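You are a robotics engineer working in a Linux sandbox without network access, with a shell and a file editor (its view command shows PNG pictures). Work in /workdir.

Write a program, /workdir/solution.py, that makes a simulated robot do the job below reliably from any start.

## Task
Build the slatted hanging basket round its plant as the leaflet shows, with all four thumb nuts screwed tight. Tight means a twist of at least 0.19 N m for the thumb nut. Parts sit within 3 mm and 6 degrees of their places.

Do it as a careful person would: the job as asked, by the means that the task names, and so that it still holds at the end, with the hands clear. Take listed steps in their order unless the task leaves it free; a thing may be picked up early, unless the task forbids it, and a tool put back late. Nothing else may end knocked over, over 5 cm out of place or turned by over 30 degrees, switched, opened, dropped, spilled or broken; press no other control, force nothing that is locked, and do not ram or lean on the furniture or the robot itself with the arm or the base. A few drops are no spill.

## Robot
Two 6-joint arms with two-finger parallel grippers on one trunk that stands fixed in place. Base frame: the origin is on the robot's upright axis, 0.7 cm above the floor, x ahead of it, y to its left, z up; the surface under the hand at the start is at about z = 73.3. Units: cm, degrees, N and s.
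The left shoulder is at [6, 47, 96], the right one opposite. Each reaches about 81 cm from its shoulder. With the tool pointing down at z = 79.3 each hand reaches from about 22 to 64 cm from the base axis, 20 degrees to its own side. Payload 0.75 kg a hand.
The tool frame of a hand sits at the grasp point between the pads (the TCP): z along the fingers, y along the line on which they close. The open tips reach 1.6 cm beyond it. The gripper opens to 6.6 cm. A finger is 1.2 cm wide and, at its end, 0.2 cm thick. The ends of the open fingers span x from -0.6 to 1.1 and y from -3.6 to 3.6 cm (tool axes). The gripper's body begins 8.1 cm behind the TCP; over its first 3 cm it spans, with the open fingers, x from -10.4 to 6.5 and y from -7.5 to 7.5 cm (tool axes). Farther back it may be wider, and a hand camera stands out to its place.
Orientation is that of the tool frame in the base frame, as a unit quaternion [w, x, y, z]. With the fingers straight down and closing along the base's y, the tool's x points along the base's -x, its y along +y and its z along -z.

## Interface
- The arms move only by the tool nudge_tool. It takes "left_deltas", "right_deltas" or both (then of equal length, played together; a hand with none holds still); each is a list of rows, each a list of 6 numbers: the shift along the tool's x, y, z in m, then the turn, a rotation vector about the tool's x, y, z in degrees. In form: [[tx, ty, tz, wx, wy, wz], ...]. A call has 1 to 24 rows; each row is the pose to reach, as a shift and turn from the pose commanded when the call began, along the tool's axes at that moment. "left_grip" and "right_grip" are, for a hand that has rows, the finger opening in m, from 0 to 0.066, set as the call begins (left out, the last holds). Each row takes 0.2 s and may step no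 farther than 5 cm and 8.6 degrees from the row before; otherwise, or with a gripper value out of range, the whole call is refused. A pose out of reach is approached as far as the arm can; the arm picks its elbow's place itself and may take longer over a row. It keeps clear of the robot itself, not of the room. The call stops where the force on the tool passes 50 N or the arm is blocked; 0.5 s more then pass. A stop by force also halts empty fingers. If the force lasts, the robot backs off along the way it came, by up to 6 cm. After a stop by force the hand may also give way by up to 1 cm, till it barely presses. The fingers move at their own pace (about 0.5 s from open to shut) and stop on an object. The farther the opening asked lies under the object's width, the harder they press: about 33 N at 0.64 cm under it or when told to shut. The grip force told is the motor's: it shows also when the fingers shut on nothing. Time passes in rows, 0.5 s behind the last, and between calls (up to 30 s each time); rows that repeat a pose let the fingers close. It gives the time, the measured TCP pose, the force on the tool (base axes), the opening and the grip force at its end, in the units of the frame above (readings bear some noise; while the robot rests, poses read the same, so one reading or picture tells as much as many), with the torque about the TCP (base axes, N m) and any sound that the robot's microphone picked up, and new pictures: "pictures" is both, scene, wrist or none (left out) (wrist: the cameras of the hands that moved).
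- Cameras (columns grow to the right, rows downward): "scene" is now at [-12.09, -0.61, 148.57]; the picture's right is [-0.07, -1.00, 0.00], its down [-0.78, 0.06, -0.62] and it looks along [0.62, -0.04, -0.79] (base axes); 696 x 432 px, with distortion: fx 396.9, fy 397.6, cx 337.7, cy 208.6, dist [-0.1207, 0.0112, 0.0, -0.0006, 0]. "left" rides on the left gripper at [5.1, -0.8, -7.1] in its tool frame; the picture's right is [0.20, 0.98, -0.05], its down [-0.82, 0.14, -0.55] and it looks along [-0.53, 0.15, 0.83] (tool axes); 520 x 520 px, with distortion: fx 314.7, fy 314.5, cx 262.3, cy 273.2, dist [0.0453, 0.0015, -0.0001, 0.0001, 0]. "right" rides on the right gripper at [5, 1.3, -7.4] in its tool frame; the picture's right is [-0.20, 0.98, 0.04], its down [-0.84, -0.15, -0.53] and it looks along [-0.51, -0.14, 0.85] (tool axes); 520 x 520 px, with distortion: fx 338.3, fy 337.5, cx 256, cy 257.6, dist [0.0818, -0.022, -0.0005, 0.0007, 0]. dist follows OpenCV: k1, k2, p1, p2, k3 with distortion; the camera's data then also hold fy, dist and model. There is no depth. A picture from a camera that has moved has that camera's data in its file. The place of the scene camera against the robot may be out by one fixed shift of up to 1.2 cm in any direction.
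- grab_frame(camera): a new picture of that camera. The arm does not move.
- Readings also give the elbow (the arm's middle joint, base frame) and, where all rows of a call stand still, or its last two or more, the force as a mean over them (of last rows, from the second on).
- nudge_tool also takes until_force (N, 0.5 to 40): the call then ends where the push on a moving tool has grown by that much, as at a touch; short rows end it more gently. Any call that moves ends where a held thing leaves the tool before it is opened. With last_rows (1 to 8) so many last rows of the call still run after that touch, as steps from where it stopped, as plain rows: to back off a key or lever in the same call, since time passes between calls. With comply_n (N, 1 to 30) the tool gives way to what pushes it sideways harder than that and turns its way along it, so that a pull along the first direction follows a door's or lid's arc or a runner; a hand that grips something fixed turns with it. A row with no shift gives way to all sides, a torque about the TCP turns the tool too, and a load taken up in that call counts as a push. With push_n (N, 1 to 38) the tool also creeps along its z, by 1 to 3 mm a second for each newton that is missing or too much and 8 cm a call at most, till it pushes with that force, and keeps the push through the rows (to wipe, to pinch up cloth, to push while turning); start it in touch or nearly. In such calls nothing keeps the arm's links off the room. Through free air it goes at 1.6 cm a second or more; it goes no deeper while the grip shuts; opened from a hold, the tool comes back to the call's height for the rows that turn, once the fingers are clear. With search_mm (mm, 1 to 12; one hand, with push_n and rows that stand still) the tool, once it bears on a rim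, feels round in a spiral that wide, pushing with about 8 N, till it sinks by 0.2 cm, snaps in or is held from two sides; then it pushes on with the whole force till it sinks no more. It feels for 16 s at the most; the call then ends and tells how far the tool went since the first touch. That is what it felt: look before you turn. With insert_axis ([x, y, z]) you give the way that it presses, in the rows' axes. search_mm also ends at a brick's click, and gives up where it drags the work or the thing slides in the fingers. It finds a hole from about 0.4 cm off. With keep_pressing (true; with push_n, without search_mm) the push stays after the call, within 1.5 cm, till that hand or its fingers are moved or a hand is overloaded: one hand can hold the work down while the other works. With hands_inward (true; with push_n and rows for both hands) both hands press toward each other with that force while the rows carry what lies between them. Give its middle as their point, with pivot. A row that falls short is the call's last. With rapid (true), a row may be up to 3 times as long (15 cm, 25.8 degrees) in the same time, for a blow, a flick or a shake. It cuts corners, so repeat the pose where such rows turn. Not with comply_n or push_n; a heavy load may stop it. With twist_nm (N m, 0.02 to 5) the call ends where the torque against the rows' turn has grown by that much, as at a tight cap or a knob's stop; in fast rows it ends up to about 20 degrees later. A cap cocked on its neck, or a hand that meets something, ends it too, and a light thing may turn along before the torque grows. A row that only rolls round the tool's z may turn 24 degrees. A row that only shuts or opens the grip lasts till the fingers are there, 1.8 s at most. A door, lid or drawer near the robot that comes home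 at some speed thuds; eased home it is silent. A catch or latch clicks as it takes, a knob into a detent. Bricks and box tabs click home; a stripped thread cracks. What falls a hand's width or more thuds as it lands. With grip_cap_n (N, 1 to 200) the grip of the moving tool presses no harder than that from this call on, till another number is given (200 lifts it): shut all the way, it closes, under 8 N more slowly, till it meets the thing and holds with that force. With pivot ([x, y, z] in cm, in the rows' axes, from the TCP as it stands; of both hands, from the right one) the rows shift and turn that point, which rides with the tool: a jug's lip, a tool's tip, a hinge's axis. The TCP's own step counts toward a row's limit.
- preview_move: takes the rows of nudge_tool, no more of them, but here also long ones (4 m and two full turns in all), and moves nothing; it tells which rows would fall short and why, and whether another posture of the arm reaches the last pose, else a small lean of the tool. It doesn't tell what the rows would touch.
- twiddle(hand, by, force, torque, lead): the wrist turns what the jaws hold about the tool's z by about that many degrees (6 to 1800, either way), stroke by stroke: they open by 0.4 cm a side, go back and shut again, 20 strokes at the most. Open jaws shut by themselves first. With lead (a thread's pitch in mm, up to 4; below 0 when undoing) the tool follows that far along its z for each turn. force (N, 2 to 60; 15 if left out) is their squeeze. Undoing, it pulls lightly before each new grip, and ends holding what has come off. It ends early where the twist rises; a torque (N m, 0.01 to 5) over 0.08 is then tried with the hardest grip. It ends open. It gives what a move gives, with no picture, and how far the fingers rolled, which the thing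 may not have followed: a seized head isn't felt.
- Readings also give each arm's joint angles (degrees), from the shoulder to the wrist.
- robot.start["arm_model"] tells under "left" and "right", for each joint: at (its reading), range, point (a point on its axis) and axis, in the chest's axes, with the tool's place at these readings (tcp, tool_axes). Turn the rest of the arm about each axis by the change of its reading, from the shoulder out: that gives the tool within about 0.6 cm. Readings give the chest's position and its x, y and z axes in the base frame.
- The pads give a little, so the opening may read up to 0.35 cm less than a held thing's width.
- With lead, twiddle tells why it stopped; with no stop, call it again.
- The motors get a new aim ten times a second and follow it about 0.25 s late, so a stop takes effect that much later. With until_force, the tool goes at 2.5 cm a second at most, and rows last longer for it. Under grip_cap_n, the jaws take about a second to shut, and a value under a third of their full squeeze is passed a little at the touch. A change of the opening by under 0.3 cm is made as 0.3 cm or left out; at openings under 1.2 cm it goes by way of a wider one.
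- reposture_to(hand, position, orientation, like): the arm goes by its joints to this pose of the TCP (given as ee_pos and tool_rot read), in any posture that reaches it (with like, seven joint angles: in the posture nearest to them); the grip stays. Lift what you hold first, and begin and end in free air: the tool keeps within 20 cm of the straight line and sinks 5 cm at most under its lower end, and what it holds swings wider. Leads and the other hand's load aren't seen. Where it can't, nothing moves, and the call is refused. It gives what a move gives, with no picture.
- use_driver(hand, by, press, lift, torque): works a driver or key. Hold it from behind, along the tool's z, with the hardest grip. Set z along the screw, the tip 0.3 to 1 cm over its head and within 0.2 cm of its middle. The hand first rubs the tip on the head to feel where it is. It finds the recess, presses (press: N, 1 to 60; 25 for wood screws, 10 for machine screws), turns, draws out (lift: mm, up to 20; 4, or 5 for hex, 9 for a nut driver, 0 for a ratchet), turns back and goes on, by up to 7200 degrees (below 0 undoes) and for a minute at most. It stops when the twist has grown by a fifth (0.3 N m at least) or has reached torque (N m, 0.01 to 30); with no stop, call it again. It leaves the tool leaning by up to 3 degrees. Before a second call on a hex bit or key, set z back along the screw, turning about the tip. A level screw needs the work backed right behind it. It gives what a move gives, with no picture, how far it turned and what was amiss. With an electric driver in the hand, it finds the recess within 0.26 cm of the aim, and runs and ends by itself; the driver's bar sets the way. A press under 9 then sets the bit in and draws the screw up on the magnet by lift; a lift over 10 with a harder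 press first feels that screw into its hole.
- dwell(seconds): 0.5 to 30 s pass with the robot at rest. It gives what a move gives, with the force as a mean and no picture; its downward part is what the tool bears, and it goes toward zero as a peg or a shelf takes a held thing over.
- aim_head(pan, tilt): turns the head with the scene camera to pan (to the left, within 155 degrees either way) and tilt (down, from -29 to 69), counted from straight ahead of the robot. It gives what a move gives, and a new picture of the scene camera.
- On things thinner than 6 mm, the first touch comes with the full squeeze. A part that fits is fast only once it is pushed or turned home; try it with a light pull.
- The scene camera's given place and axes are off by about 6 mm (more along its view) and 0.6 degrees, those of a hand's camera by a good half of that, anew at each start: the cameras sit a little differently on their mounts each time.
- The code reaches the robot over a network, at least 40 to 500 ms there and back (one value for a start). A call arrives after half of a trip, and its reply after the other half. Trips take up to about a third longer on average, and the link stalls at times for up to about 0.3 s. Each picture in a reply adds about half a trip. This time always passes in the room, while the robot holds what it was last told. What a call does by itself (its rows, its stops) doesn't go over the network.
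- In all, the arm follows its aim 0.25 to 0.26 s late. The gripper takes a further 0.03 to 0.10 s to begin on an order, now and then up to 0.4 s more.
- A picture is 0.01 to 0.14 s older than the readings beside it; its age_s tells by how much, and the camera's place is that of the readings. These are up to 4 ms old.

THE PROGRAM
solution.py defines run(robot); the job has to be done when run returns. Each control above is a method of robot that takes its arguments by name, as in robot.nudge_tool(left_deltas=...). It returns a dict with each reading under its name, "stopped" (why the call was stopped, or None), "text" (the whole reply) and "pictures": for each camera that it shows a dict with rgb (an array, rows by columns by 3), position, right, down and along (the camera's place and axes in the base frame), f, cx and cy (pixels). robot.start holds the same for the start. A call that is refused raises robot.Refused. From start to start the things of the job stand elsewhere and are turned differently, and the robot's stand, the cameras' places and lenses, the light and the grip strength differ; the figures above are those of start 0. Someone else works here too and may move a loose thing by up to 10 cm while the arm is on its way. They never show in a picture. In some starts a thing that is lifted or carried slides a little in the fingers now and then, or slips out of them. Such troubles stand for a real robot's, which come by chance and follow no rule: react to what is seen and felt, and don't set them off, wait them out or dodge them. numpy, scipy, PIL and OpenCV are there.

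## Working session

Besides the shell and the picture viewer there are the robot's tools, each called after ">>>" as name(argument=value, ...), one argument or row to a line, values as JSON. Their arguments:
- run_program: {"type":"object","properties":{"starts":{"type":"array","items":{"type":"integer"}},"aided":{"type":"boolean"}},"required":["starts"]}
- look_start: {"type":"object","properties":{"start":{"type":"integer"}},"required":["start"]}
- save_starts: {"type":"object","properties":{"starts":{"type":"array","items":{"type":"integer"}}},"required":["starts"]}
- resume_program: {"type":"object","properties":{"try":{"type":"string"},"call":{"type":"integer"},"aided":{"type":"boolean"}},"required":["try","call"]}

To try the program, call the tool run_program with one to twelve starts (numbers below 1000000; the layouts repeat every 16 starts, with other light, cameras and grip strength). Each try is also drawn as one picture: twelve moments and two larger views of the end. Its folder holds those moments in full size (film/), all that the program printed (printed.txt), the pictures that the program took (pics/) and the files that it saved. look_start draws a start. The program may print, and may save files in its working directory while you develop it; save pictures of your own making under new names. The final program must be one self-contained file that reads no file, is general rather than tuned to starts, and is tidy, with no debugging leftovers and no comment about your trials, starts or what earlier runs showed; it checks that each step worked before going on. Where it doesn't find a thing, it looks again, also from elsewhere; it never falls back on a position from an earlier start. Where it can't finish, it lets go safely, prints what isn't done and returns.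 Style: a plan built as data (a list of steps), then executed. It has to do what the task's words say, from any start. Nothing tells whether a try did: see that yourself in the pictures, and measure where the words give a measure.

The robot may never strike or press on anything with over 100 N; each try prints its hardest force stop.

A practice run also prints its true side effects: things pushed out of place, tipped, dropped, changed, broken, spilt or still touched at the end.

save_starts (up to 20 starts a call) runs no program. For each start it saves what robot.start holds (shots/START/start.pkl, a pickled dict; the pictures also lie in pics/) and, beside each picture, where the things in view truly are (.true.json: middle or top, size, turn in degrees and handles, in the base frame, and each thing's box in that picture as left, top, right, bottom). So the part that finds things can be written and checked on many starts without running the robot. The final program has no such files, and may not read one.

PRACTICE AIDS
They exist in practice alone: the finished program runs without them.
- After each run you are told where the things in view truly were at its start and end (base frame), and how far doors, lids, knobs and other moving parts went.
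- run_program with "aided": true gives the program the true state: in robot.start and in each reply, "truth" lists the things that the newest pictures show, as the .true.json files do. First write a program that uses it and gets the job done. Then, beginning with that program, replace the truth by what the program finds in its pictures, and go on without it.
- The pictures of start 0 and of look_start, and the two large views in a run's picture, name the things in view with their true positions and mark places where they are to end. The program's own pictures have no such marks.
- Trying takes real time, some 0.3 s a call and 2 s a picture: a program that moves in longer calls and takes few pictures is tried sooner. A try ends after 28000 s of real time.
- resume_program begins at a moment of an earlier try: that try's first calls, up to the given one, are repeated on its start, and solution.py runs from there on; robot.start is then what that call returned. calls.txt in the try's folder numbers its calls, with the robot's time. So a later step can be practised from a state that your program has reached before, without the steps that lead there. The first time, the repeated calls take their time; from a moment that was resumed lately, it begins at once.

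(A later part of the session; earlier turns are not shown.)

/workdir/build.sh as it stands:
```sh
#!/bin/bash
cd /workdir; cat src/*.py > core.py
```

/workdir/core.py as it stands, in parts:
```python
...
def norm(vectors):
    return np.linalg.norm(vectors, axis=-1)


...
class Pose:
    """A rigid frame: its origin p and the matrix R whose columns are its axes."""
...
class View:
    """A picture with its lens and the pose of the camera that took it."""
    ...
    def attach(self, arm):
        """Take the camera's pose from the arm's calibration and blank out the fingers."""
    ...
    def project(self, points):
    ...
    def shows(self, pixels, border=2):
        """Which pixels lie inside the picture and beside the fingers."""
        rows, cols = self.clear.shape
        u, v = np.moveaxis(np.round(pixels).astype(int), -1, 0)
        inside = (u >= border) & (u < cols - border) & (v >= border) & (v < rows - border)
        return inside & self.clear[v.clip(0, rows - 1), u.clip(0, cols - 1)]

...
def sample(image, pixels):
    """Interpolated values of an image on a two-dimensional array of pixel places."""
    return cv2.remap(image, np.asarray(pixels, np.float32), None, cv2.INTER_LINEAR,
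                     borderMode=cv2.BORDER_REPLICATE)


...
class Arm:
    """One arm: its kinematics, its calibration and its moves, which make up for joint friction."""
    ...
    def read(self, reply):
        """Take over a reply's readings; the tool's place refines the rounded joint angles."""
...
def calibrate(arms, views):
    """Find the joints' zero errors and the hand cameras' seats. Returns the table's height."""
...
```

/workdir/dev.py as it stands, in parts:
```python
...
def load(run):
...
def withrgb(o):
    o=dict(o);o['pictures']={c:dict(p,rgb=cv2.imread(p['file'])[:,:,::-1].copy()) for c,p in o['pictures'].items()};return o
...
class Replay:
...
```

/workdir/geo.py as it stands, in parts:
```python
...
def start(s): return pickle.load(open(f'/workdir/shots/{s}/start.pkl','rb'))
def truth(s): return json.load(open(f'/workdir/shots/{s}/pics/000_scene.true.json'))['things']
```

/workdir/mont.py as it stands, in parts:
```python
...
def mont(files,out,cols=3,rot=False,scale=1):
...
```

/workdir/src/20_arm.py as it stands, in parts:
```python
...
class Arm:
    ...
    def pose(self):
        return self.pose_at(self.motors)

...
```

```bash
cd /workdir && cat src/20_arm.py src/30_calib.py
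```

```text
# ---------------------------------------------------------------- arms

FINGERTIP = 1.6           # how far the tips reach beyond the grasp point
WIDE_OPEN = 6.6
WRIST_TO_TOOL = np.array([[0.0, 0, 1], [0, 1, 0], [-1, 0, 0]])
MOTOR_LOW = np.array([-100.0, -60, 21, -150, 14, -168])
MOTOR_HIGH = np.array([100.0, 67.5, 165, 150, 122, 168])
# A finger's cross-sections, from the tip back: z, lowest x, highest x, thickness.
FINGER = np.array([[1.6, -0.6, 0.7, 0.2], [-1.4, -1.5, 1.6, 1.3],
                   [-4.8, -2.6, 2.6, 2.0], [-7.8, -2.3, 2.3, 2.2]])


def finger_points(gap, side):
    """Points on the surface of one finger, in the tool frame."""
    z = np.linspace(FINGER[-1, 0], FINGER[0, 0], 15)
    low, high, thick = (np.interp(z, FINGER[::-1, 0], FINGER[::-1, k]) for k in (1, 2, 3))
    return np.vstack([np.c_[low + (high - low) * across, side * (gap / 2 + thick * out), z]
                      for across in (0, 0.25, 0.5, 0.75, 1) for out in (0, 1)])


def box_points(xs, ys, zs, step=0.9):
    spans = [np.linspace(a, b, int(np.ceil((b - a) / step)) + 1) for a, b in (xs, ys, zs)]
    grid = np.stack(np.meshgrid(*spans, indexing="ij"), -1)
    shell = np.ones(grid.shape[:3], bool)
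    shell[1:-1, 1:-1, 1:-1] = False
    return grid[shell]


class Arm:
    """One arm: its kinematics, its calibration and its moves, which make up for joint friction."""

    def __init__(self, robot, side):
        self.robot, self.side = robot, side
        self.inward = 1 if side == "right" else -1
        model = robot.start["arm_model"][side]
        points = np.array(model["point"]) + robot.start["chest position"]
        self.shoulder = points[1]
        start = self._angles(model["at"])
        self.upper = (points[3] - points[1]) @ rot_z(start[0]) @ rot_y(start[1]) * [1, 0, 1]
        self.fore = norm(points[5] - points[3])
        self.hand = norm(np.subtract(model["tcp"], model["point"][5]))
        self.offsets = np.zeros(6)
        self.calibrated = False
        # Where a motor comes to rest against its aim after moving down (row 0) or up (row 1).
        self.lag = np.array([[0.15, 1.15, 0.6, 0.3, 0.3, 0.15], [-0.15, -0.7, -0.45, -0.2, -0.2, -0.15]])
        self.sense = np.zeros(6)
        self.read(robot.start)
        self.aim, self.anchored = self.motors.copy(), False
        self.mount = self.pose.inverse @ View(robot.start["pictures"][side]).pose
        self.body = np.vstack([box_points((-1.9, 1.9), (-7.5, 7.5), (-10.2, -7.8)),
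                               box_points((-3, 3), (-3.5, 3.5), (-17, -9), 1.5),
                               box_points((-10.4, -3), (-2.2, 2.2), (-14, -10), 1.2),
                               box_points((-3, 1.4), (-1, 1), (-2, 0.4)) + self.mount.p])

    def _angles(self, reading):
        return np.delete(reading, 2) * [self.inward, 1, 1, self.inward, 1, self.inward]

    def forward(self, joints):
        upper = rot_z(joints[0]) @ rot_y(joints[1])
        fore = upper @ rot_y(joints[2] - 90)
        hand = fore @ rot_x(joints[3]) @ rot_y(joints[4]) @ rot_x(joints[5])
        tip = self.shoulder + upper @ self.upper + fore[:, 0] * self.fore + hand[:, 0] * self.hand
        return Pose(tip, hand @ WRIST_TO_TOOL)

    def pose_at(self, motors):
        return self.forward(motors + self.offsets)

    @property
    def pose(self):
        return self.pose_at(self.motors)

    def solve(self, pose, margin=0.0):
        """The motor angles that put the tool at this pose, or None if it is out of reach."""
        wrist = pose.p - pose.R[:, 2] * self.hand - self.shoulder
        span, upper = norm(wrist), norm(self.upper)
        bend = (span ** 2 - upper ** 2 - self.fore ** 2) / (2 * upper * self.fore)
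        if abs(bend) >= 1:
            return None
        crook = np.arctan2(self.upper[0], self.upper[2])
        rise = np.arccos((span ** 2 + upper ** 2 - self.fore ** 2) / (2 * span * upper))
        base = np.degrees([np.arctan2(wrist[1], wrist[0]),
                           np.arctan2(norm(wrist[:2]), wrist[2]) - rise - crook, np.arccos(bend) + crook])
        m = (rot_z(base[0]) @ rot_y(base[1] + base[2] - 90)).T @ pose.R @ WRIST_TO_TOOL.T
        hand = np.degrees([np.arctan2(m[1, 0], -m[2, 0]), np.arccos(np.clip(m[0, 0], -1, 1)),
                           np.arctan2(m[0, 1], m[0, 2])])
        motors = np.r_[base, hand] - self.offsets
        if np.any(motors < MOTOR_LOW + margin) or np.any(motors > MOTOR_HIGH - margin):
            return None
        return motors

    def reach_to(self, point):
        return norm(np.asarray(point)[..., :2] - self.shoulder[:2])

    def outline(self, gap):
        """Points on the whole gripper, in the tool frame."""
        return np.vstack([finger_points(gap, -1), finger_points(gap, 1), self.body])

    def jacobian(self, motors, point=(0, 0, 0)):
        """Shift of a point of the tool frame for one degree of each motor."""
        here = self.forward(motors)(point)
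        return np.array([self.forward(motors + step)(point) - here for step in np.eye(6) * 0.01]).T * 100

    def read(self, reply):
        """Take over a reply's readings; the tool's place refines the rounded joint angles."""
        rough = self._angles(reply[f"{self.side}_joint angles"])
        slope = self.jacobian(rough)
        miss = reply[f"{self.side}_ee_pos"] - self.forward(rough).p
        self.motors = rough + slope.T @ np.linalg.solve(slope @ slope.T + 0.15 * np.eye(3), miss)
        self.gap = reply[f"{self.side}_finger_gap"]
        self.force = np.array(reply[f"{self.side}_force"])
        self.torque = np.array(reply[f"{self.side}_ft_torque"])

    def send(self, aims, grip=None, look=False, **options):
        """Play a list of motor aims as rows. Returns the hand camera's view if one is asked for."""
        aims = list(aims)
        while aims:
            batch, aims = aims[:20], aims[20:]
            origin = self.forward(self.aim).inverse
            steps = [origin @ self.forward(aim) for aim in batch]
            call = {f"{self.side}_deltas": [np.r_[s.p / 100, to_rotvec(s.R)].tolist() for s in steps]}
            if grip is not None:
                call[f"{self.side}_grip"] = float(np.clip(grip, 0, WIDE_OPEN)) / 100
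            if look and not aims:
                call["pictures"] = "wrist"
            reply = self.robot.nudge_tool(**call, **options)
            self.read(reply)
            self.aim = batch[-1].copy()
            if reply["stopped"]:
                self.aim, self.anchored = self.motors.copy(), False
                raise Setback(f"the {self.side} arm was stopped: {reply['stopped']}")
        return View(reply["pictures"][self.side], self) if look else None

    def anchor(self):
        """In free air, give the arm an absolute aim, so that later rows start from a known pose."""
        if not self.anchored:
            motors = np.clip(self.motors, MOTOR_LOW, MOTOR_HIGH)
            pose = self.forward(motors)
            like = np.insert(motors * [self.inward, 1, 1, self.inward, 1, self.inward], 2, 0)
            quaternion = np.roll(Rotation.from_matrix(pose.R).as_quat(), 1)
            reply = self.robot.reposture_to(hand=self.side, position=pose.p.tolist(),
                                            orientation=quaternion.tolist(), like=like.tolist())
            self.read(reply)
            self.aim, self.anchored = motors, not reply["stopped"]

    def _lead(self, sense):
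        """How far each aim must lie ahead for a motor that moves in this sense (0: rests)."""
        return -(self.lag[0] * (1 - sense) + self.lag[1] * (1 + sense)) / 2

    def follow(self, path, hold=0, learn=True, **options):
        """Move along a list of motor angles, one to a row."""
        path = np.array([self.motors, *path])
        travel = np.abs(np.diff(path, axis=0)).sum(0)
        aims = []
        for before, after in zip(path, path[1:]):
            self.sense = np.sign(after - before) * (travel > 0.03)
            aims += self._between(aims[-1] if aims else self.aim, after + self._lead(self.sense), 4.8, 8.4)
        view = self.send(aims + aims[-1:] * hold, **options)
        if learn:
            last_run = (path[-1] - np.where(self.sense > 0, path.min(0), path.max(0))) * self.sense
            moved = np.abs(self.motors - path[0]) > 0.05
            for joint in np.flatnonzero((last_run > 0.03) & (self.sense != 0)):
                miss = np.clip(self.motors[joint] - path[-1, joint], -0.6, 0.6)
                self.lag[int(self.sense[joint] > 0), joint] += (0.35 if moved[joint] else 0.6) * miss
        return view

    def _between(self, start, end, shift, turn):
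        """Motor angles from start (left out) to end in steps of at most this shift and turn."""
        count = 1
        while True:
            path = [start + (end - start) * k / count for k in range(count + 1)]
            poses = [self.forward(motors) for motors in path]
            worst = max(max(norm(b.p - a.p) / shift, norm(to_rotvec(a.R.T @ b.R)) / turn)
                        for a, b in zip(poses, poses[1:]))
            worst = max(worst, np.abs(end - start).max() / count / 12)
            if worst <= 1:
                return path[1:]
            count = max(count + 1, int(count * worst))

    def reach(self, pose):
        motors = self.solve(pose)
        if motors is None:
            raise Setback(f"a pose is out of the {self.side} arm's reach")
        return motors

    def line(self, start, end, step):
        """Motor angles along a straight line of the tool."""
        count = max(1, int(np.ceil(max(norm(end.p - start.p) / step, norm(to_rotvec(start.R.T @ end.R)) / 7))))
        return [self.reach(start.towards(end, (k + 1) / count)) for k in range(count)]

    def slide(self, *poses, step=2.5, **options):
        """Move the tool in straight lines through these poses."""
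        path = []
        for start, end in zip((self.pose, *poses), poses):
            path += self.line(start, end, step)
        return self.follow(path, **options)

    def swing(self, pose, **options):
        """Move to a pose by the joints' shortest way."""
        return self.follow(self._between(self.motors, self.reach(pose), 3.8, 7.5), **options)

    def settle(self, pose, tolerance, points=((0, 0, 0),), slack=0.15, tries=10):
        """Correct until these tool points lie within tolerance sideways, and within slack in height."""
        wanted = self.reach(pose)
        weights = np.tile([1 / tolerance, 1 / tolerance, 1 / slack], len(points))
        slope = np.vstack([self.jacobian(wanted + self.offsets, point) for point in points]) * weights[:, None]
        for attempt in range(tries + 1):
            miss = pose(points) - self.pose(points)
            error = wanted - self.motors
            if norm(miss[:, :2]).max() < tolerance and np.abs(miss[:, 2]).max() < slack and np.abs(error).max() < 1.2:
                return True
            if attempt < tries:
                self.follow([self.motors + self._fewest_motors(slope, miss.ravel() * weights, error)], hold=1)
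        return False

    @staticmethod
    def _fewest_motors(slope, miss, error):
        """The correction with the least expected miss: each motor that moves adds its own scatter."""
        scatter = np.array([0.07, 0.1, 0.1, 0.16, 0.16, 0.12])
        slope, miss = np.vstack([slope, np.eye(6) / 0.9]), np.r_[miss, error / 0.9]
        best, least = error, np.inf
        for used in itertools.product((False, True), repeat=6):
            used = np.array(used)
            if used.any():
                step = np.zeros(6)
                step[used] = np.linalg.lstsq(slope[:, used], miss, rcond=None)[0]
                likely = np.sign(step) * np.maximum(np.abs(step), 1.5 * scatter)
                cost = np.sum((slope @ likely - miss) ** 2) + np.sum((slope * scatter * used) ** 2)
                if cost < least:
                    best, least = step, cost
        return best

    def rest(self, rows=1, **options):
        """Hold still, to work the fingers or to take a picture."""
        return self.send([self.aim] * rows, **options)

    def look(self):
        return self.rest(look=True)

    def above(self, bearing, radius, height, yaw=0.0, pitch=0.0, roll=0.0):
        """A pose with the fingers about downward, given round the shoulder; angles count inward."""
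        facing = rot_z(self.inward * bearing)
        turn = rot_z(self.inward * yaw) @ rot_y(-pitch) @ rot_x(self.inward * roll)
        return Pose(self.shoulder * [1, 1, 0] + facing @ [radius, 0, height], facing @ turn @ FINGERS_DOWN)


# ---------------------------------------------------------------- calibration

# Views round each shoulder: bearing, radius, height, yaw, pitch, roll.
SURVEY_VIEWS = [
    (-12, 40, 103, 20, -8, 0), (12, 42, 104, 65, 0, 12), (35, 42, 101, 35, -12, 0), (58, 40, 104, 10, -10, 0),
    (55, 34, 103, -35, 0, 0), (45, 44, 101, -75, 5, 12), (28, 46, 103, -10, 5, -20), (15, 40, 102, -55, -5, -12),
    (40, 28, 106, 0, -10, 18), (20, 30, 101, 10, 8, -18), (5, 40, 101, 15, -18, 0), (0, 27, 104, -15, -5, 18),
    (-22, 36, 101, 50, 0, -15), (-28, 27, 104, 0, -8, 0)]


def feature_tracks(views):
    """Features seen in several views: for each sighting its view, its track and its ray."""
    sift = cv2.SIFT_create(1400, contrastThreshold=0.01, enable_precise_upscale=True)
    rays, codes = [], []
    for view in views:
        grey = cv2.cvtColor(view.rgb, cv2.COLOR_RGB2GRAY)
        spots, code = sift.detectAndCompute(grey, view.clear.astype(np.uint8))
        rays.append(view.local_rays([spot.pt for spot in spots]))
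        codes.append(np.sqrt(code / code.sum(1, keepdims=True)))
    first = np.cumsum([0] + [len(r) for r in rays])
    links = []
    for i, j in itertools.combinations(range(len(views)), 2):
        alike = codes[i] @ codes[j].T
        own = np.arange(len(alike))
        match, best = alike.argmax(1), alike.max(1)
        mutual = best >= alike.max(0)[match]
        alike[own, match] = 0
        a = own[mutual & (1 - best < 0.6 * (1 - alike.max(1)))]
        if len(a) < 14:
            continue
        flat = [r[:, :2] / r[:, 2:] for r in (rays[i][a], rays[j][match[a]])]
        agree = cv2.findEssentialMat(*flat, np.eye(3), cv2.RANSAC, 0.99, 1.2 / views[i].f, 150)[1]
        if agree is not None and agree.sum() >= 12:
            a = a[agree.ravel() > 0]
            links.append(np.c_[first[i] + a, first[j] + match[a]])
    if not links:
        raise Setback("the hand cameras' pictures have nothing in common")
    links = np.vstack(links)
    graph = coo_matrix((np.ones(len(links)), links.T), shape=(first[-1], first[-1]))
    track = connected_components(graph, directed=False)[1]
    seen_in = np.repeat(np.arange(len(views)), np.diff(first))
    sightings = np.bincount(track)
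    distinct = np.bincount(np.unique(np.c_[track, seen_in], axis=0)[:, 0])
    keep = ((sightings >= 2) & (sightings == distinct))[track]
    return seen_in[keep], np.unique(track[keep], return_inverse=True)[1], np.vstack(rays)[keep]


def calibrate(arms, views):
    """Find the joints' zero errors and the hand cameras' seats. Returns the table's height."""
    seen_in, track, rays = feature_tracks(views)
    gather = coo_matrix((np.ones(len(track)), (track, np.arange(len(track))))).tocsr()
    spread = np.tile([0.5, 0.6, 0.8, 3, 3, 3, 0.3, 0.3, 0.3, 0.25, 0.25, 0.25], len(arms))

    def triangulate(errors, weights):
        errors = dict(zip(arms, errors.reshape(-1, 12)))
        poses = [arms[v.side].forward(v.motors + errors[v.side][:6]) @ arms[v.side].mount.nudged(errors[v.side][6:])
                 for v in views]
        origins = np.array([pose.p for pose in poses])[seen_in]
        along = np.einsum("nij,nj->ni", np.array([pose.R for pose in poses])[seen_in], rays)
        across = (np.eye(3) * 1.000001 - along[:, :, None] * along[:, None]) * weights[:, None, None] ** 2
        points = np.linalg.solve((gather @ across.reshape(-1, 9)).reshape(-1, 3, 3),
                                 (gather @ np.einsum("nij,nj->ni", across, origins))[..., None])[..., 0]
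        sight = points[track] - origins
        return points, (unit(sight) - along) * views[0].f, norm(sight)

    errors, trust, distance = np.zeros(len(spread)), np.ones(len(track)), np.full(len(track), 40.0)
    for blur in (30, 15, 8, 4, 2, 1, 1, 0.6, 0.6, 0.6, 0.6, 0.6):
        points, miss, distance = triangulate(errors, trust / distance)
        trust = (distance > 12) / (1 + (norm(miss) / blur / 2) ** 2) + 1e-4
        sound = (gather @ (trust > 0.6) >= 3) & (np.abs(points[:, 2] - 74) < 4) & (np.abs(points[:, 1]) < 75)
        heights = points[sound, 2]
        if len(heights) < 15:
            raise Setback("too little of the table was recognised")
        table = heights[np.exp(-((heights[:, None] - heights) / 0.2) ** 2).sum(1).argmax()]
        level = sound * (blur <= 1) * 3 / (1 + ((points[:, 2] - table) / 0.2) ** 2) + 1e-9

        def residuals(trial):
            places, off, _ = triangulate(trial, trust / distance)
            uneven = places[:, 2] - np.average(places[:, 2], weights=level ** 2)
            return np.r_[(off * trust[:, None]).ravel(), uneven * level, trial / spread]

        now = residuals(errors)
        slope = np.array([residuals(errors + step) - now for step in np.eye(len(errors)) * 1e-3]).T * 1e3
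        errors -= np.linalg.solve(slope.T @ slope, slope.T @ now)
    table = np.average(triangulate(errors, trust / distance)[0][:, 2], weights=level ** 2)
    for arm, own in zip(arms.values(), errors.reshape(-1, 12)):
        arm.offsets, arm.mount, arm.calibrated = own[:6], arm.mount.nudged(own[6:]), True
    for view in views:
        view.attach(arms[view.side])
    return float(table)
```

```bash
cd /workdir && cat dev.py fit2.py geo.py mont.py solution.py; ls runs
```

```text
"""development helpers: recorder"""
import pickle, numpy as np, time, cv2
np.set_printoptions(precision=2,suppress=True,linewidth=200)
class Rec:
    def __init__(s,robot,path='rec.pkl'):
        s.r=robot;s.start=robot.start;s.Refused=robot.Refused;s.f=open(path,'wb');s.n=0;s.last=robot.start
        s.put('start',{},robot.start)
    def put(s,name,k,o):
        o=dict(o);o['pictures']={c:{a:b for a,b in p.items() if a!='rgb'} for c,p in o.get('pictures',{}).items()}
        pickle.dump((name,k,o),s.f);s.f.flush()
    def __getstate__(s): return {}
    def __setstate__(s,d): pass
    def __getattr__(s,name):
        if name.startswith('_') or name=='r': raise AttributeError(name)
        def call(**k):
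            o=getattr(s.r,name)(**k);s.n+=1;s.last=o;s.put(name,k,o);return o
        return call
def load(run):
    import glob,os
    out=[];f=open(run+'/rec.pkl','rb')
    while True:
        try: out.append(pickle.load(f))
        except Exception: break
    files={c:sorted(glob.glob(f'{run}/pics/*_{c}.png'),key=lambda x:int(os.path.basename(x).split('_')[0])) for c in('left','right','scene')}
    for n,k,o in out:
        for c,p in o['pictures'].items(): p['file']=files[c].pop(0) if files[c] else None
    return out
def withrgb(o):
    o=dict(o);o['pictures']={c:dict(p,rgb=cv2.imread(p['file'])[:,:,::-1].copy()) for c,p in o['pictures'].items()};return o
class End(BaseException): pass
class Replay:
    class Refused(Exception): pass
    def __init__(s,run,stop=None):
        s.L=load(run);s.start=withrgb(s.L[0][2]);s.n=0;s.stop=stop or len(s.L)-1;s.last=s.start
    def __getstate__(s): return {}
    def __setstate__(s,d): pass
    def __getattr__(s,name):
        if name.startswith('_') or name=='L': raise AttributeError(name)
        def call(**k):
            s.n+=1
            if s.n>s.stop: raise End('end')
            n,k0,o=s.L[s.n]
            if n!=name or set(k)!=set(k0): raise End(f'diverged at {s.n}: {n} {list(k0)} vs {name} {list(k)}')
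            s.last=withrgb(o);return s.last
        return call
from core import *; import dev, pickle, os, sys
def getviews(run):
    rp=dev.Replay(run);arms={s:Arm(rp,s) for s in('left','right')};views=[]
    for n,k,o in rp.L[1:]:
        for c in o['pictures']:
            if c!='scene': arms[c].read(o);views.append(View(dev.withrgb(o)['pictures'][c],arms[c]))
    return rp,arms,views
def grav(q):
    A=rot_z(q[0])@rot_y(q[1]); B=A@rot_y(q[2]-90); B2=B@rot_x(q[3]); Cc=B2@rot_y(q[4])@rot_x(q[5])
    e=A@[6,0,30];w=e+B[:,0]*30;t=w+Cc[:,0]*9+Cc[:,2]*1
    ms=[(.8,e*.7),(.75,e+B[:,0]*18),(.8,t)]
    def tq(o,ax,ms): return sum(np.cross(x-o,[0,0,-9.8*m])@ax for m,x in ms)/100
    return np.array([0,tq(0*e,A[:,1],ms),tq(e,A[:,1],ms[1:]),tq(w,B[:,0],ms[2:]),tq(w,B2[:,1],ms[2:]),tq(w,Cc[:,0],ms[2:])])
SP=dict(off=[.5,.6,.8,3,3,3],mount=[.3,.3,.3,.25,.25,.25],comp=[1e-6,.2,.3,1,1,1e-6],base=[.5,.5,.5],tilt=[.5,.5],link=[.3,.3],f=[1],pp=[.5,.5],gain=[1]*6,k1=[.02])
def fit(arms,views,TR,use,sel=None):
    seen_in,track,rays=TR
    if sel is not None:
        k=np.isin(seen_in,sel);k&=np.bincount(track[k],minlength=track.max()+1)[track]>=2
        seen_in,track,rays=seen_in[k],np.unique(track[k],return_inverse=True)[1],rays[k]
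    gather = coo_matrix((np.ones(len(track)), (track, np.arange(len(track))))).tocsr()
    spread=np.tile(np.concatenate([SP[k] for k in use]),2);G=[grav(v.motors) for v in views]
    isr=np.array([v.side=='right' for v in views])[seen_in]*1
    def unp(x):
        out={}
        for s,x in zip(arms,x.reshape(2,-1)):
            P={k:np.zeros(len(v)) for k,v in SP.items()};j=0
            for k in use:P[k]=x[j:j+len(SP[k])];j+=len(SP[k])
            out[s]=P
        return out
    def triangulate(errors, weights):
        E=unp(errors);poses=[]
        for v,g in zip(views,G):
            P=E[v.side];a=arms[v.side];u,f=a.upper,a.fore
            a.upper=u*(1+P['link'][0]/30);a.fore=f+P['link'][1]
            T=a.forward(v.motors+P['off']+P['comp']*g+P['gain']*(v.motors-[0,10,90,0,80,0])/100)@a.mount.nudged(P['mount']);a.upper,a.fore=u,f
            poses.append(Pose(a.shoulder+P['base'],from_rotvec([*P['tilt'],0]))@Pose(-a.shoulder)@T)
        r=rays/rays[:,2:];pp=np.array([[*E[s]['f'],*E[s]['pp'],*E[s]['k1']] for s in arms])[isr]
        r[:,:2]=r[:,:2]*(1+pp[:,:1]/100+pp[:,3:]*(r[:,:2]**2).sum(1)[:,None])+pp[:,1:3]/100;r=unit(r)
        origins = np.array([pose.p for pose in poses])[seen_in]
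        along = np.einsum("nij,nj->ni", np.array([pose.R for pose in poses])[seen_in], r)
        across = (np.eye(3) * 1.000001 - along[:, :, None] * along[:, None]) * weights[:, None, None] ** 2
        points = np.linalg.solve((gather @ across.reshape(-1, 9)).reshape(-1, 3, 3),(gather @ np.einsum("nij,nj->ni", across, origins))[..., None])[..., 0]
        sight = points[track] - origins
        return points, (unit(sight) - along) * views[0].f, norm(sight)
    errors, trust, distance = np.zeros(len(spread)), np.ones(len(track)), np.full(len(track), 40.0)
    for blur in (30, 15, 8, 4, 2, 1, 1, 0.6, 0.6, 0.6, 0.6, 0.6):
        points, miss, distance = triangulate(errors, trust / distance)
        trust = (distance > 12) / (1 + (norm(miss) / blur / 2) ** 2) + 1e-4
        sound = (gather @ (trust > 0.6) >= 3) & (np.abs(points[:, 2] - 74) < 4) & (np.abs(points[:, 1]) < 75)
        heights = points[sound, 2]
        table = heights[np.exp(-((heights[:, None] - heights) / 0.2) ** 2).sum(1).argmax()]
        level = sound * (blur <= 1) * 3 / (1 + ((points[:, 2] - table) / 0.2) ** 2) + 1e-9
        def residuals(trial):
            places, off, _ = triangulate(trial, trust / distance)
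            uneven = places[:, 2] - np.average(places[:, 2], weights=level ** 2)
            return np.r_[(off * trust[:, None]).ravel(), uneven * level, trial / spread*PW]
        now = residuals(errors)
        slope = np.array([residuals(errors + step) - now for step in np.eye(len(errors)) * 1e-3]).T * 1e3
        errors -= np.linalg.solve(slope.T @ slope, slope.T @ now)
    table = np.average(triangulate(errors, trust / distance)[0][:, 2], weights=level ** 2)
    print(use[2:],'cost %.1f'%(np.log1p((norm(miss)/.6)**2).sum()),len(miss),'table %.2f'%table,(level>2).sum())
    for s,P in unp(errors).items(): print('   ',*[P[k] for k in use])
PW=.4
if __name__=='__main__':
  for s in (5,1):
    rp,arms,views=getviews(f'runs/007_start{s}');TR=feature_tracks(views);print(np.bincount(TR[0]))
    for ex in ([],['comp'],['base'],['tilt'],['link'],['f','pp','k1'],['gain']): fit(arms,views,TR,['off','mount']+ex)
import numpy as np, cv2, pickle, json
from scipy.spatial.transform import Rotation as Rot
def K(p): return np.array([[p['f'],0,p['cx']],[0,p.get('fy',p['f']),p['cy']],[0,0,1.]])
def RC(p): return np.array([p['right'],p['down'],p['along']],float).T
def rays(p,uv):
    n=cv2.undistortPoints(np.array(uv,float).reshape(-1,1,2),K(p),np.array(p['dist'],float)).reshape(-1,2)
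    return np.c_[n,np.ones(len(n))]@RC(p).T
def onz(p,uv,z):
    r=rays(p,uv); o=np.array(p['position'])
    return o+r*((z-o[2])/r[:,2])[:,None]
def proj(p,X):
    c=(np.array(X,float).reshape(-1,3)-np.array(p['position']))@RC(p)
    return cv2.projectPoints(c,np.zeros(3),np.zeros(3),K(p),np.array(p['dist'],float))[0].reshape(-1,2)
def start(s): return pickle.load(open(f'/workdir/shots/{s}/start.pkl','rb'))
def truth(s): return json.load(open(f'/workdir/shots/{s}/pics/000_scene.true.json'))['things']
import sys,cv2,numpy as np,os
def mont(files,out,cols=3,rot=False,scale=1):
    ims=[]
    for f in files:
        im=cv2.imread(f) if isinstance(f,str) else f
        if rot: im=im[::-1,::-1].copy()
        if scale!=1: im=cv2.resize(im,None,fx=scale,fy=scale,interpolation=cv2.INTER_AREA if scale<1 else cv2.INTER_CUBIC)
        if isinstance(f,str): cv2.putText(im,os.path.basename(f)[:-4],(3,14),0,.5,(0,0,255),1)
        ims.append(im)
    h=max(i.shape[0] for i in ims);w=max(i.shape[1] for i in ims)
    ims=[np.pad(i,((0,h-i.shape[0]),(0,w-i.shape[1]),(0,0))) for i in ims]
    while len(ims)%cols: ims.append(0*ims[0])
    cv2.imwrite(out,np.vstack([np.hstack(ims[i:i+cols]) for i in range(0,len(ims),cols)]))
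if __name__=='__main__':
    mont(sys.argv[4:],'/workdir/tmp/m.jpg',int(sys.argv[1]),sys.argv[2]=='r',float(sys.argv[3]))
import sys; sys.path.insert(0,'/workdir')
from core import *
from dev import *
def run(robot):
    robot=Rec(robot);sys.stdout=open('log.txt','w',buffering=1)
    arms={s:Arm(robot,s) for s in('left','right')}
    for a in arms.values():
        a.slide(Pose([*a.pose.p[:2],max(a.pose.p[2],103)],a.pose.R));a.anchor()
        a.swing(a.above(*SURVEY_VIEWS[-1]))
    robot.aim_head(pan=5,tilt=52);robot.aim_head(pan=-28,tilt=52)
    views=[]
    for a in arms.values():
        for v in SURVEY_VIEWS: views.append(a.swing(a.above(*v),hold=2,look=True))
    t=time.time();z=calibrate(arms,views)
    T=robot.start['truth']
    print('table',z,min(x['foot_top_z'][0] for x in T[2:]),time.time()-t)
    for a in arms.values(): print(a.offsets,a.mount.p,*a.lag)
    b=np.array(T[0]['centre']);top=T[0]['foot_top_z'][1];s=T[0]['size'][0]/13.9
    a=min(arms.values(),key=lambda a:a.reach_to(b))
    face=heading(b-a.shoulder)
    for k in (0,-55,55):
        for lean in range(0,60,8):
            P=Pose([*b[:2],top],rot_z(face)@rot_y(-lean)@rot_z(k))@Pose([-4,0,14],FINGERS_DOWN)
            if a.solve(P) is not None: a.swing(P,hold=2,look=True);break
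002_start1
003_start0
005_start0
006_start5
007_start0
007_start1
007_start5
008_start11
008_start13
008_start18
008_start19
008_start20
008_start22
008_start23
008_start26
008_start28
008_start30
008_start8
008_start9
```

View /workdir/start0/pics/000_scene.png

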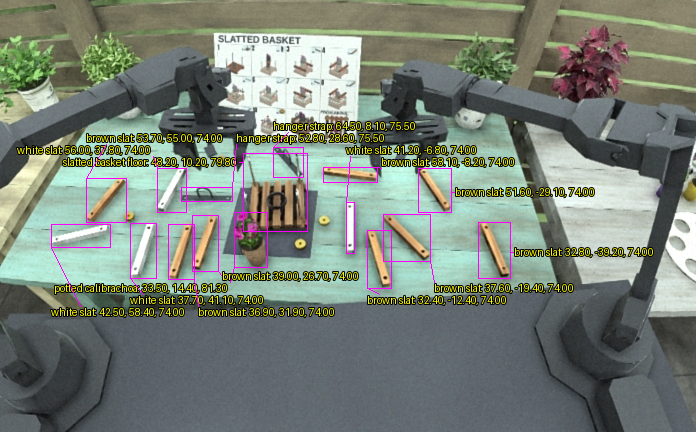

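```bash
cd /workdir && ls runs/008_start20 runs/008_start20/pics && cat runs/008_start20/log.txt && python3 mont.py 6 r 0.6 runs/008_start20/pics/*_right.png && python3 -c "
from geo import *
for t in truth(4): print(t)"
```

```text
runs/008_start20:
calls.txt
film
film.png
log.txt
pics
printed.txt
rec.pkl
solution.py

runs/008_start20/pics:
000_left.json
000_left.png
000_right.json
000_right.png
000_scene.json
000_scene.png
010_scene.json
010_scene.png
011_scene.json
011_scene.png
012_left.json
012_left.png
013_left.json
013_left.png
015_left.json
015_left.png
016_left.json
016_left.png
017_left.json
017_left.png
019_left.json
019_left.png
020_left.json
020_left.png
022_left.json
022_left.png
023_left.json
023_left.png
025_left.json
025_left.png
026_left.json
026_left.png
027_left.json
027_left.png
029_left.json
029_left.png
030_left.json
030_left.png
032_right.json
032_right.png
033_right.json
033_right.png
035_right.json
035_right.png
036_right.json
036_right.png
037_right.json
037_right.png
039_right.json
039_right.png
040_right.json
040_right.png
042_right.json
042_right.png
043_right.json
043_right.png
045_right.json
045_right.png
046_right.json
046_right.png
047_right.json
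047_right.png
049_right.json
049_right.png
050_right.json
050_right.png
052_right.json
052_right.png
054_right.json
054_right.png
055_right.json
055_right.png
table 74.45386829636622 74.2 16.15456223487854
[ 1.17 -0.31 -0.24 -3.52  1.83 -3.85] [ 5.07 -1.55 -7.44] [0.25 1.63 1.02 0.14 0.13 0.33] [-0.2  -0.12 -0.09 -0.27 -0.36 -0.25]
[ 1.49  0.22 -0.55 -4.69  1.64  2.43] [ 5.34  0.61 -7.04] [ 0.27  1.68  0.35  0.33  0.55 -0.06] [-0.26  0.14 -0.32 -0.18 -0.12 -0.32]
{'name': 'slatted basket floor', 'centre': [39.6, -37.1, 81.6], 'size': [15.8, 15.8, 14.4], 'yaw': -105.0, 'tilt': 0, 'foot_top_z': [74.4, 88.8], 'box': [306, 199, 369, 281]}
{'name': 'potted calibrachoa', 'centre': [24.3, -37.4, 83.2], 'size': [5.9, 5.9, 17.9], 'yaw': 70.0, 'tilt': 0, 'foot_top_z': [74.2, 92.1], 'box': [360, 243, 386, 298]}
{'name': 'brown slat', 'centre': [44.0, -54.4, 75.1], 'size': [15.8, 1.9, 1.7], 'yaw': -172.0, 'tilt': 0, 'foot_top_z': [74.2, 75.9], 'box': [357, 206, 396, 237]}
{'name': 'brown slat', 'centre': [33.3, -21.3, 75.1], 'size': [15.8, 1.9, 1.7], 'yaw': -23.0, 'tilt': 0, 'foot_top_z': [74.2, 75.9], 'box': [294, 269, 308, 323]}
{'name': 'brown slat', 'centre': [52.5, -27.1, 75.1], 'size': [15.8, 1.9, 1.7], 'yaw': 172.0, 'tilt': 0, 'foot_top_z': [74.2, 75.9], 'box': [277, 221, 299, 261]}
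{'name': 'brown slat', 'centre': [23.7, -58.0, 75.1], 'size': [15.8, 1.9, 1.7], 'yaw': -111.0, 'tilt': 0, 'foot_top_z': [74.2, 75.9], 'box': [401, 247, 452, 265]}
{'name': 'white slat', 'centre': [35.9, -16.4, 75.1], 'size': [15.8, 1.9, 1.7], 'yaw': 169.0, 'tilt': 0, 'foot_top_z': [74.2, 75.9], 'box': [268, 271, 293, 324]}
{'name': 'white slat', 'centre': [34.7, -48.7, 75.1], 'size': [15.8, 1.9, 1.7], 'yaw': -13.0, 'tilt': 0, 'foot_top_z': [74.2, 75.9], 'box': [366, 227, 394, 269]}
{'name': 'white slat', 'centre': [44.0, -5.9, 75.1], 'size': [15.8, 1.9, 1.7], 'yaw': -16.0, 'tilt': 0, 'foot_top_z': [74.2, 75.9], 'box': [225, 268, 238, 321]}
{'name': 'white slat', 'centre': [50.3, -63.8, 75.1], 'size': [15.8, 1.9, 1.7], 'yaw': -5.0, 'tilt': 0, 'foot_top_z': [74.2, 75.9], 'box': [372, 184, 401, 215]}
{'name': 'brown slat', 'centre': [42.6, -13.7, 75.1], 'size': [15.8, 1.9, 1.7], 'yaw': -14.0, 'tilt': 0, 'foot_top_z': [74.2, 75.9], 'box': [252, 259, 269, 310]}
{'name': 'brown slat', 'centre': [48.2, -74.0, 75.1], 'size': [15.8, 1.9, 1.7], 'yaw': 33.0, 'tilt': 0, 'foot_top_z': [74.2, 75.9], 'box': [390, 183, 435, 200]}
{'name': 'brown slat', 'centre': [54.2, 6.5, 75.1], 'size': [15.8, 1.9, 1.7], 'yaw': 28.0, 'tilt': 0, 'foot_top_z': [74.2, 75.9], 'box': [154, 273, 200, 304]}
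{'name': 'brown slat', 'centre': [27.0, -82.4, 75.1], 'size': [15.8, 1.9, 1.7], 'yaw': -42.0, 'tilt': 0, 'foot_top_z': [74.2, 75.9], 'box': [467, 199, 476, 223]}
{'name': 'hanger strap', 'centre': [68.3, -14.9, 76.7], 'size': [14.7, 1.9, 5.0], 'yaw': -110.0, 'tilt': 0, 'foot_top_z': [74.2, 79.2], 'box': [209, 216, 255, 234]}
{'name': 'hanger strap', 'centre': [57.4, -52.7, 76.7], 'size': [14.7, 1.9, 5.0], 'yaw': -75.0, 'tilt': 0, 'foot_top_z': [74.2, 79.2], 'box': [331, 190, 363, 214]}
```

View /workdir/tmp/m.jpg

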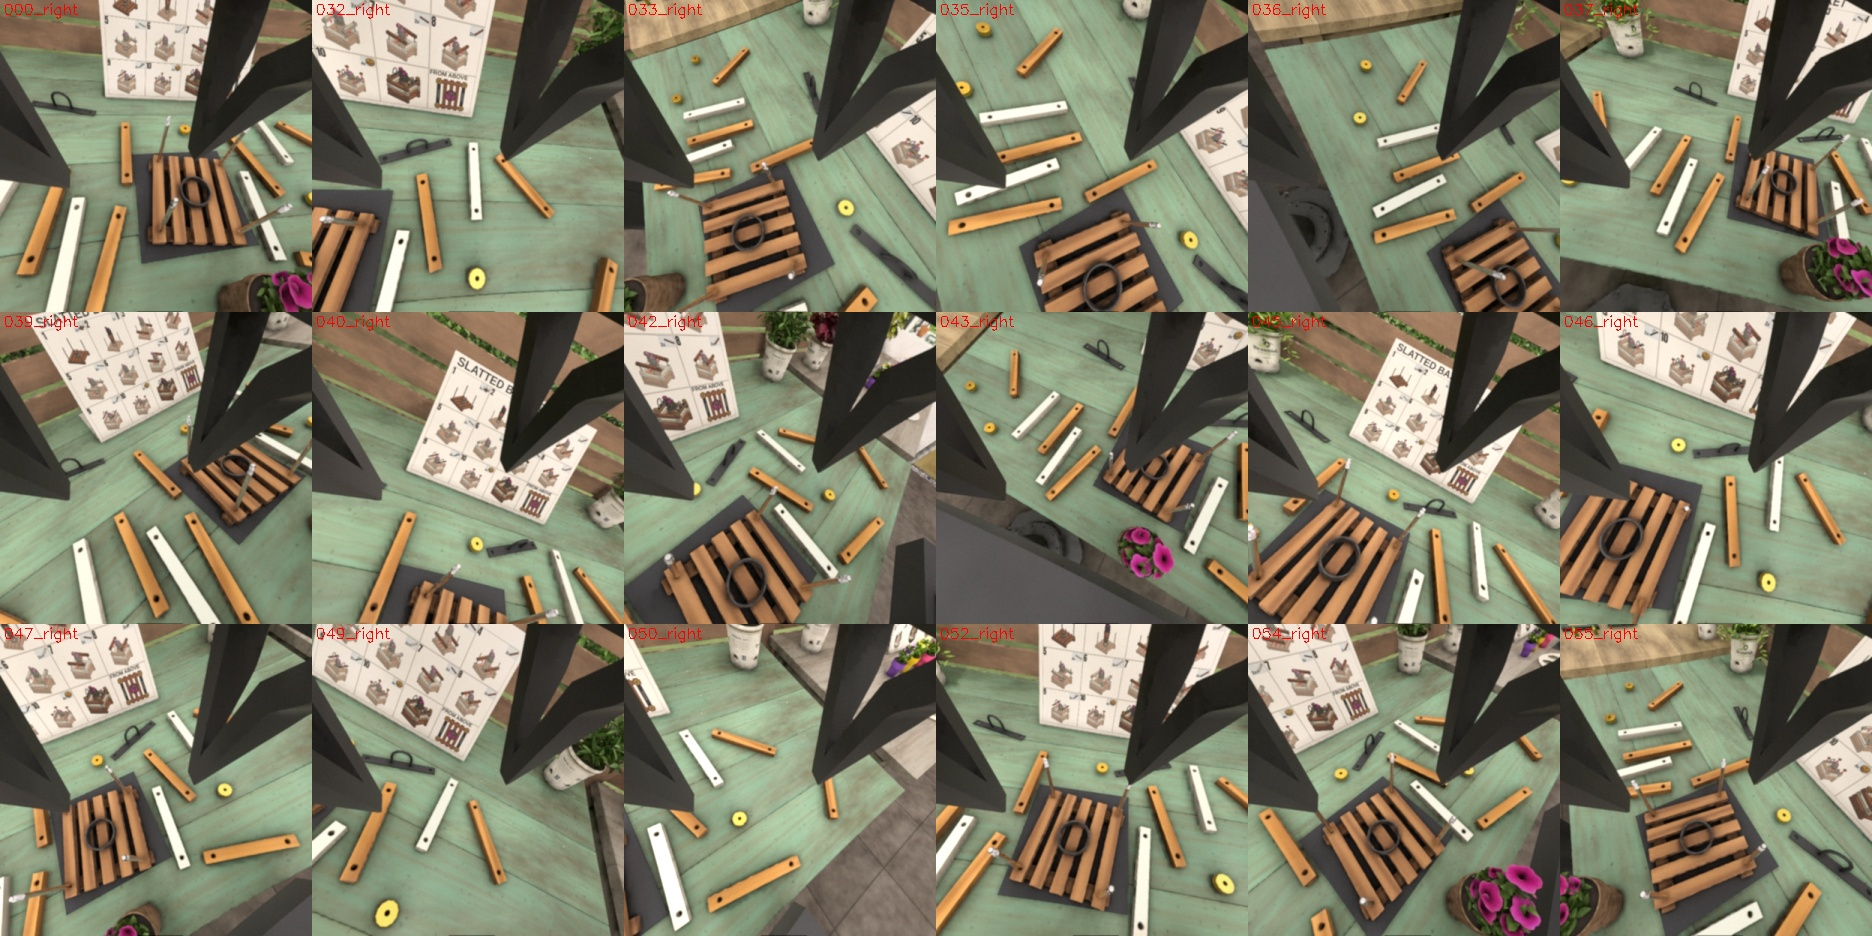

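```bash
cd /workdir && mkdir -p cache && cat > cv.py <<'EOF'
"""cached calibrated views of recorded runs"""
from core import *; import dev, pickle, os, sys, glob
RUNS={0:'007_start0',1:'007_start1',2:'008_start18',3:'008_start19',4:'008_start20',5:'007_start5',6:'008_start22',7:'008_start23',8:'008_start8',9:'008_start9',10:'008_start26',11:'008_start11',12:'008_start28',13:'008_start13',14:'008_start30'}
def get(run,n=None):
    run=RUNS.get(run,run)
    rp=dev.Replay('/workdir/runs/'+run);arms={s:Arm(rp,s) for s in('left','right')};views=[];scene=[]
    for i,(nm,k,o) in enumerate(rp.L):
        for c in o['pictures']:
            if c!='scene':
                if i: arms[c].read(o);views.append(View(dev.withrgb(o)['pictures'][c],arms[c]));views[-1].call=i
            else: scene.append(View(dev.withrgb(o)['pictures'][c]));scene[-1].call=i
    n=n or (24 if run.startswith('007') else 28)
    f=f'/workdir/cache/{run}.pkl'
    if not os.path.exists(f):
        z=calibrate(arms,views[:n]);pickle.dump((z,{s:(a.offsets,a.mount.p,a.mount.R) for s,a in arms.items()}),open(f,'wb'))
    z,c=pickle.load(open(f,'rb'))
    for s,a in arms.items(): a.offsets,a.mount,a.calibrated=c[s][0],Pose(*c[s][1:]),True
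    for v in views: v.attach(arms[v.side])
    return arms,z,views[:n],views[n:],scene,rp.start.get('truth')
if __name__=='__main__':
    for k in list(RUNS)[int(sys.argv[1])::2]:
        a,z,v,e,sc,T=get(k);print(k,round(z,2),min(x['foot_top_z'][0] for x in T[2:]),len(e),len(sc),T[2]['size'],T[0]['size'])
EOF
./build.sh; (OMP_NUM_THREADS=1 python3 cv.py 0 & OMP_NUM_THREADS=1 python3 cv.py 1; wait)
```

```text
1 73.61 73.8 15 2 [16.2, 1.9, 1.7] [16.2, 16.2, 14.8]
3 73.31 73.7 3 3 [14.4, 1.7, 1.5] [14.4, 14.4, 13.1]
5 73.67 73.3 15 2 [14.8, 1.8, 1.6] [14.8, 14.8, 13.5]
7 74.58 74.4 3 3 [14.2, 1.7, 1.5] [14.2, 14.2, 13.0]
9 74.45 74.7 3 3 [15.5, 1.9, 1.7] [15.5, 15.5, 14.2]
11 74.78 74.8 3 3 [16.2, 1.9, 1.7] [16.2, 16.2, 14.8]
13 74.21 74.1 3 3 [15.5, 1.9, 1.7] [15.5, 15.5, 14.2]
0 73.2 73.3 11 2 [13.9, 1.7, 1.5] [13.9, 13.9, 12.7]
2 73.22 73.5 3 3 [15.7, 1.9, 1.7] [15.7, 15.7, 14.3]
4 74.45 74.2 3 3 [15.8, 1.9, 1.7] [15.8, 15.8, 14.4]
6 72.85 73.1 3 3 [14.2, 1.7, 1.5] [14.2, 14.2, 12.9]
8 74.6 74.5 3 3 [14.1, 1.7, 1.5] [14.1, 14.1, 12.9]
10 74.17 74.7 3 3 [14.9, 1.8, 1.6] [14.9, 14.9, 13.6]
12 73.82 73.4 3 3 [14.6, 1.7, 1.6] [14.6, 14.6, 13.3]
14 74.68 74.7 3 3 [14.7, 1.8, 1.6] [14.7, 14.7, 13.4]
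```

```bash
cd /workdir && cat > t1.py <<'EOF'
from cv import *; from mont import mont
def ortho(views,z,xs,ys):
    G=np.stack(np.meshgrid(xs,ys,indexing='ij'),-1);G=np.dstack([G,np.full(G.shape[:2],z)])
    st=[]
    for v in views:
        px=v.project(G);d=G-v.pose.p
        ok=v.shows(px)&(-d[...,2]/norm(d)>0.55)&(d@v.pose.R[:,2]>1)
        im=sample(v.rgb,px).astype(np.float32);im[~ok]=np.nan;st.append(im)
    st=np.array(st);return np.nan_to_num(np.nanmedian(st,0)).astype(np.uint8)[...,::-1],np.isfinite(st[...,0]).sum(0)
import warnings;warnings.simplefilter('ignore')
if __name__=='__main__':
  out=[]
  for k in (2,4,7,10):
    a,z,v,e,sc,T=get(k)
    im,n=ortho(v,z+1.6,np.arange(85,10,-.22),np.arange(95,-95,-.22))
    out+=[im,cv2.applyColorMap((n.clip(0,8)*31).astype(np.uint8),cv2.COLORMAP_JET)]
  mont(out,'tmp/m.jpg',2)
EOF
python3 t1.py
```

```text
(no output)
```

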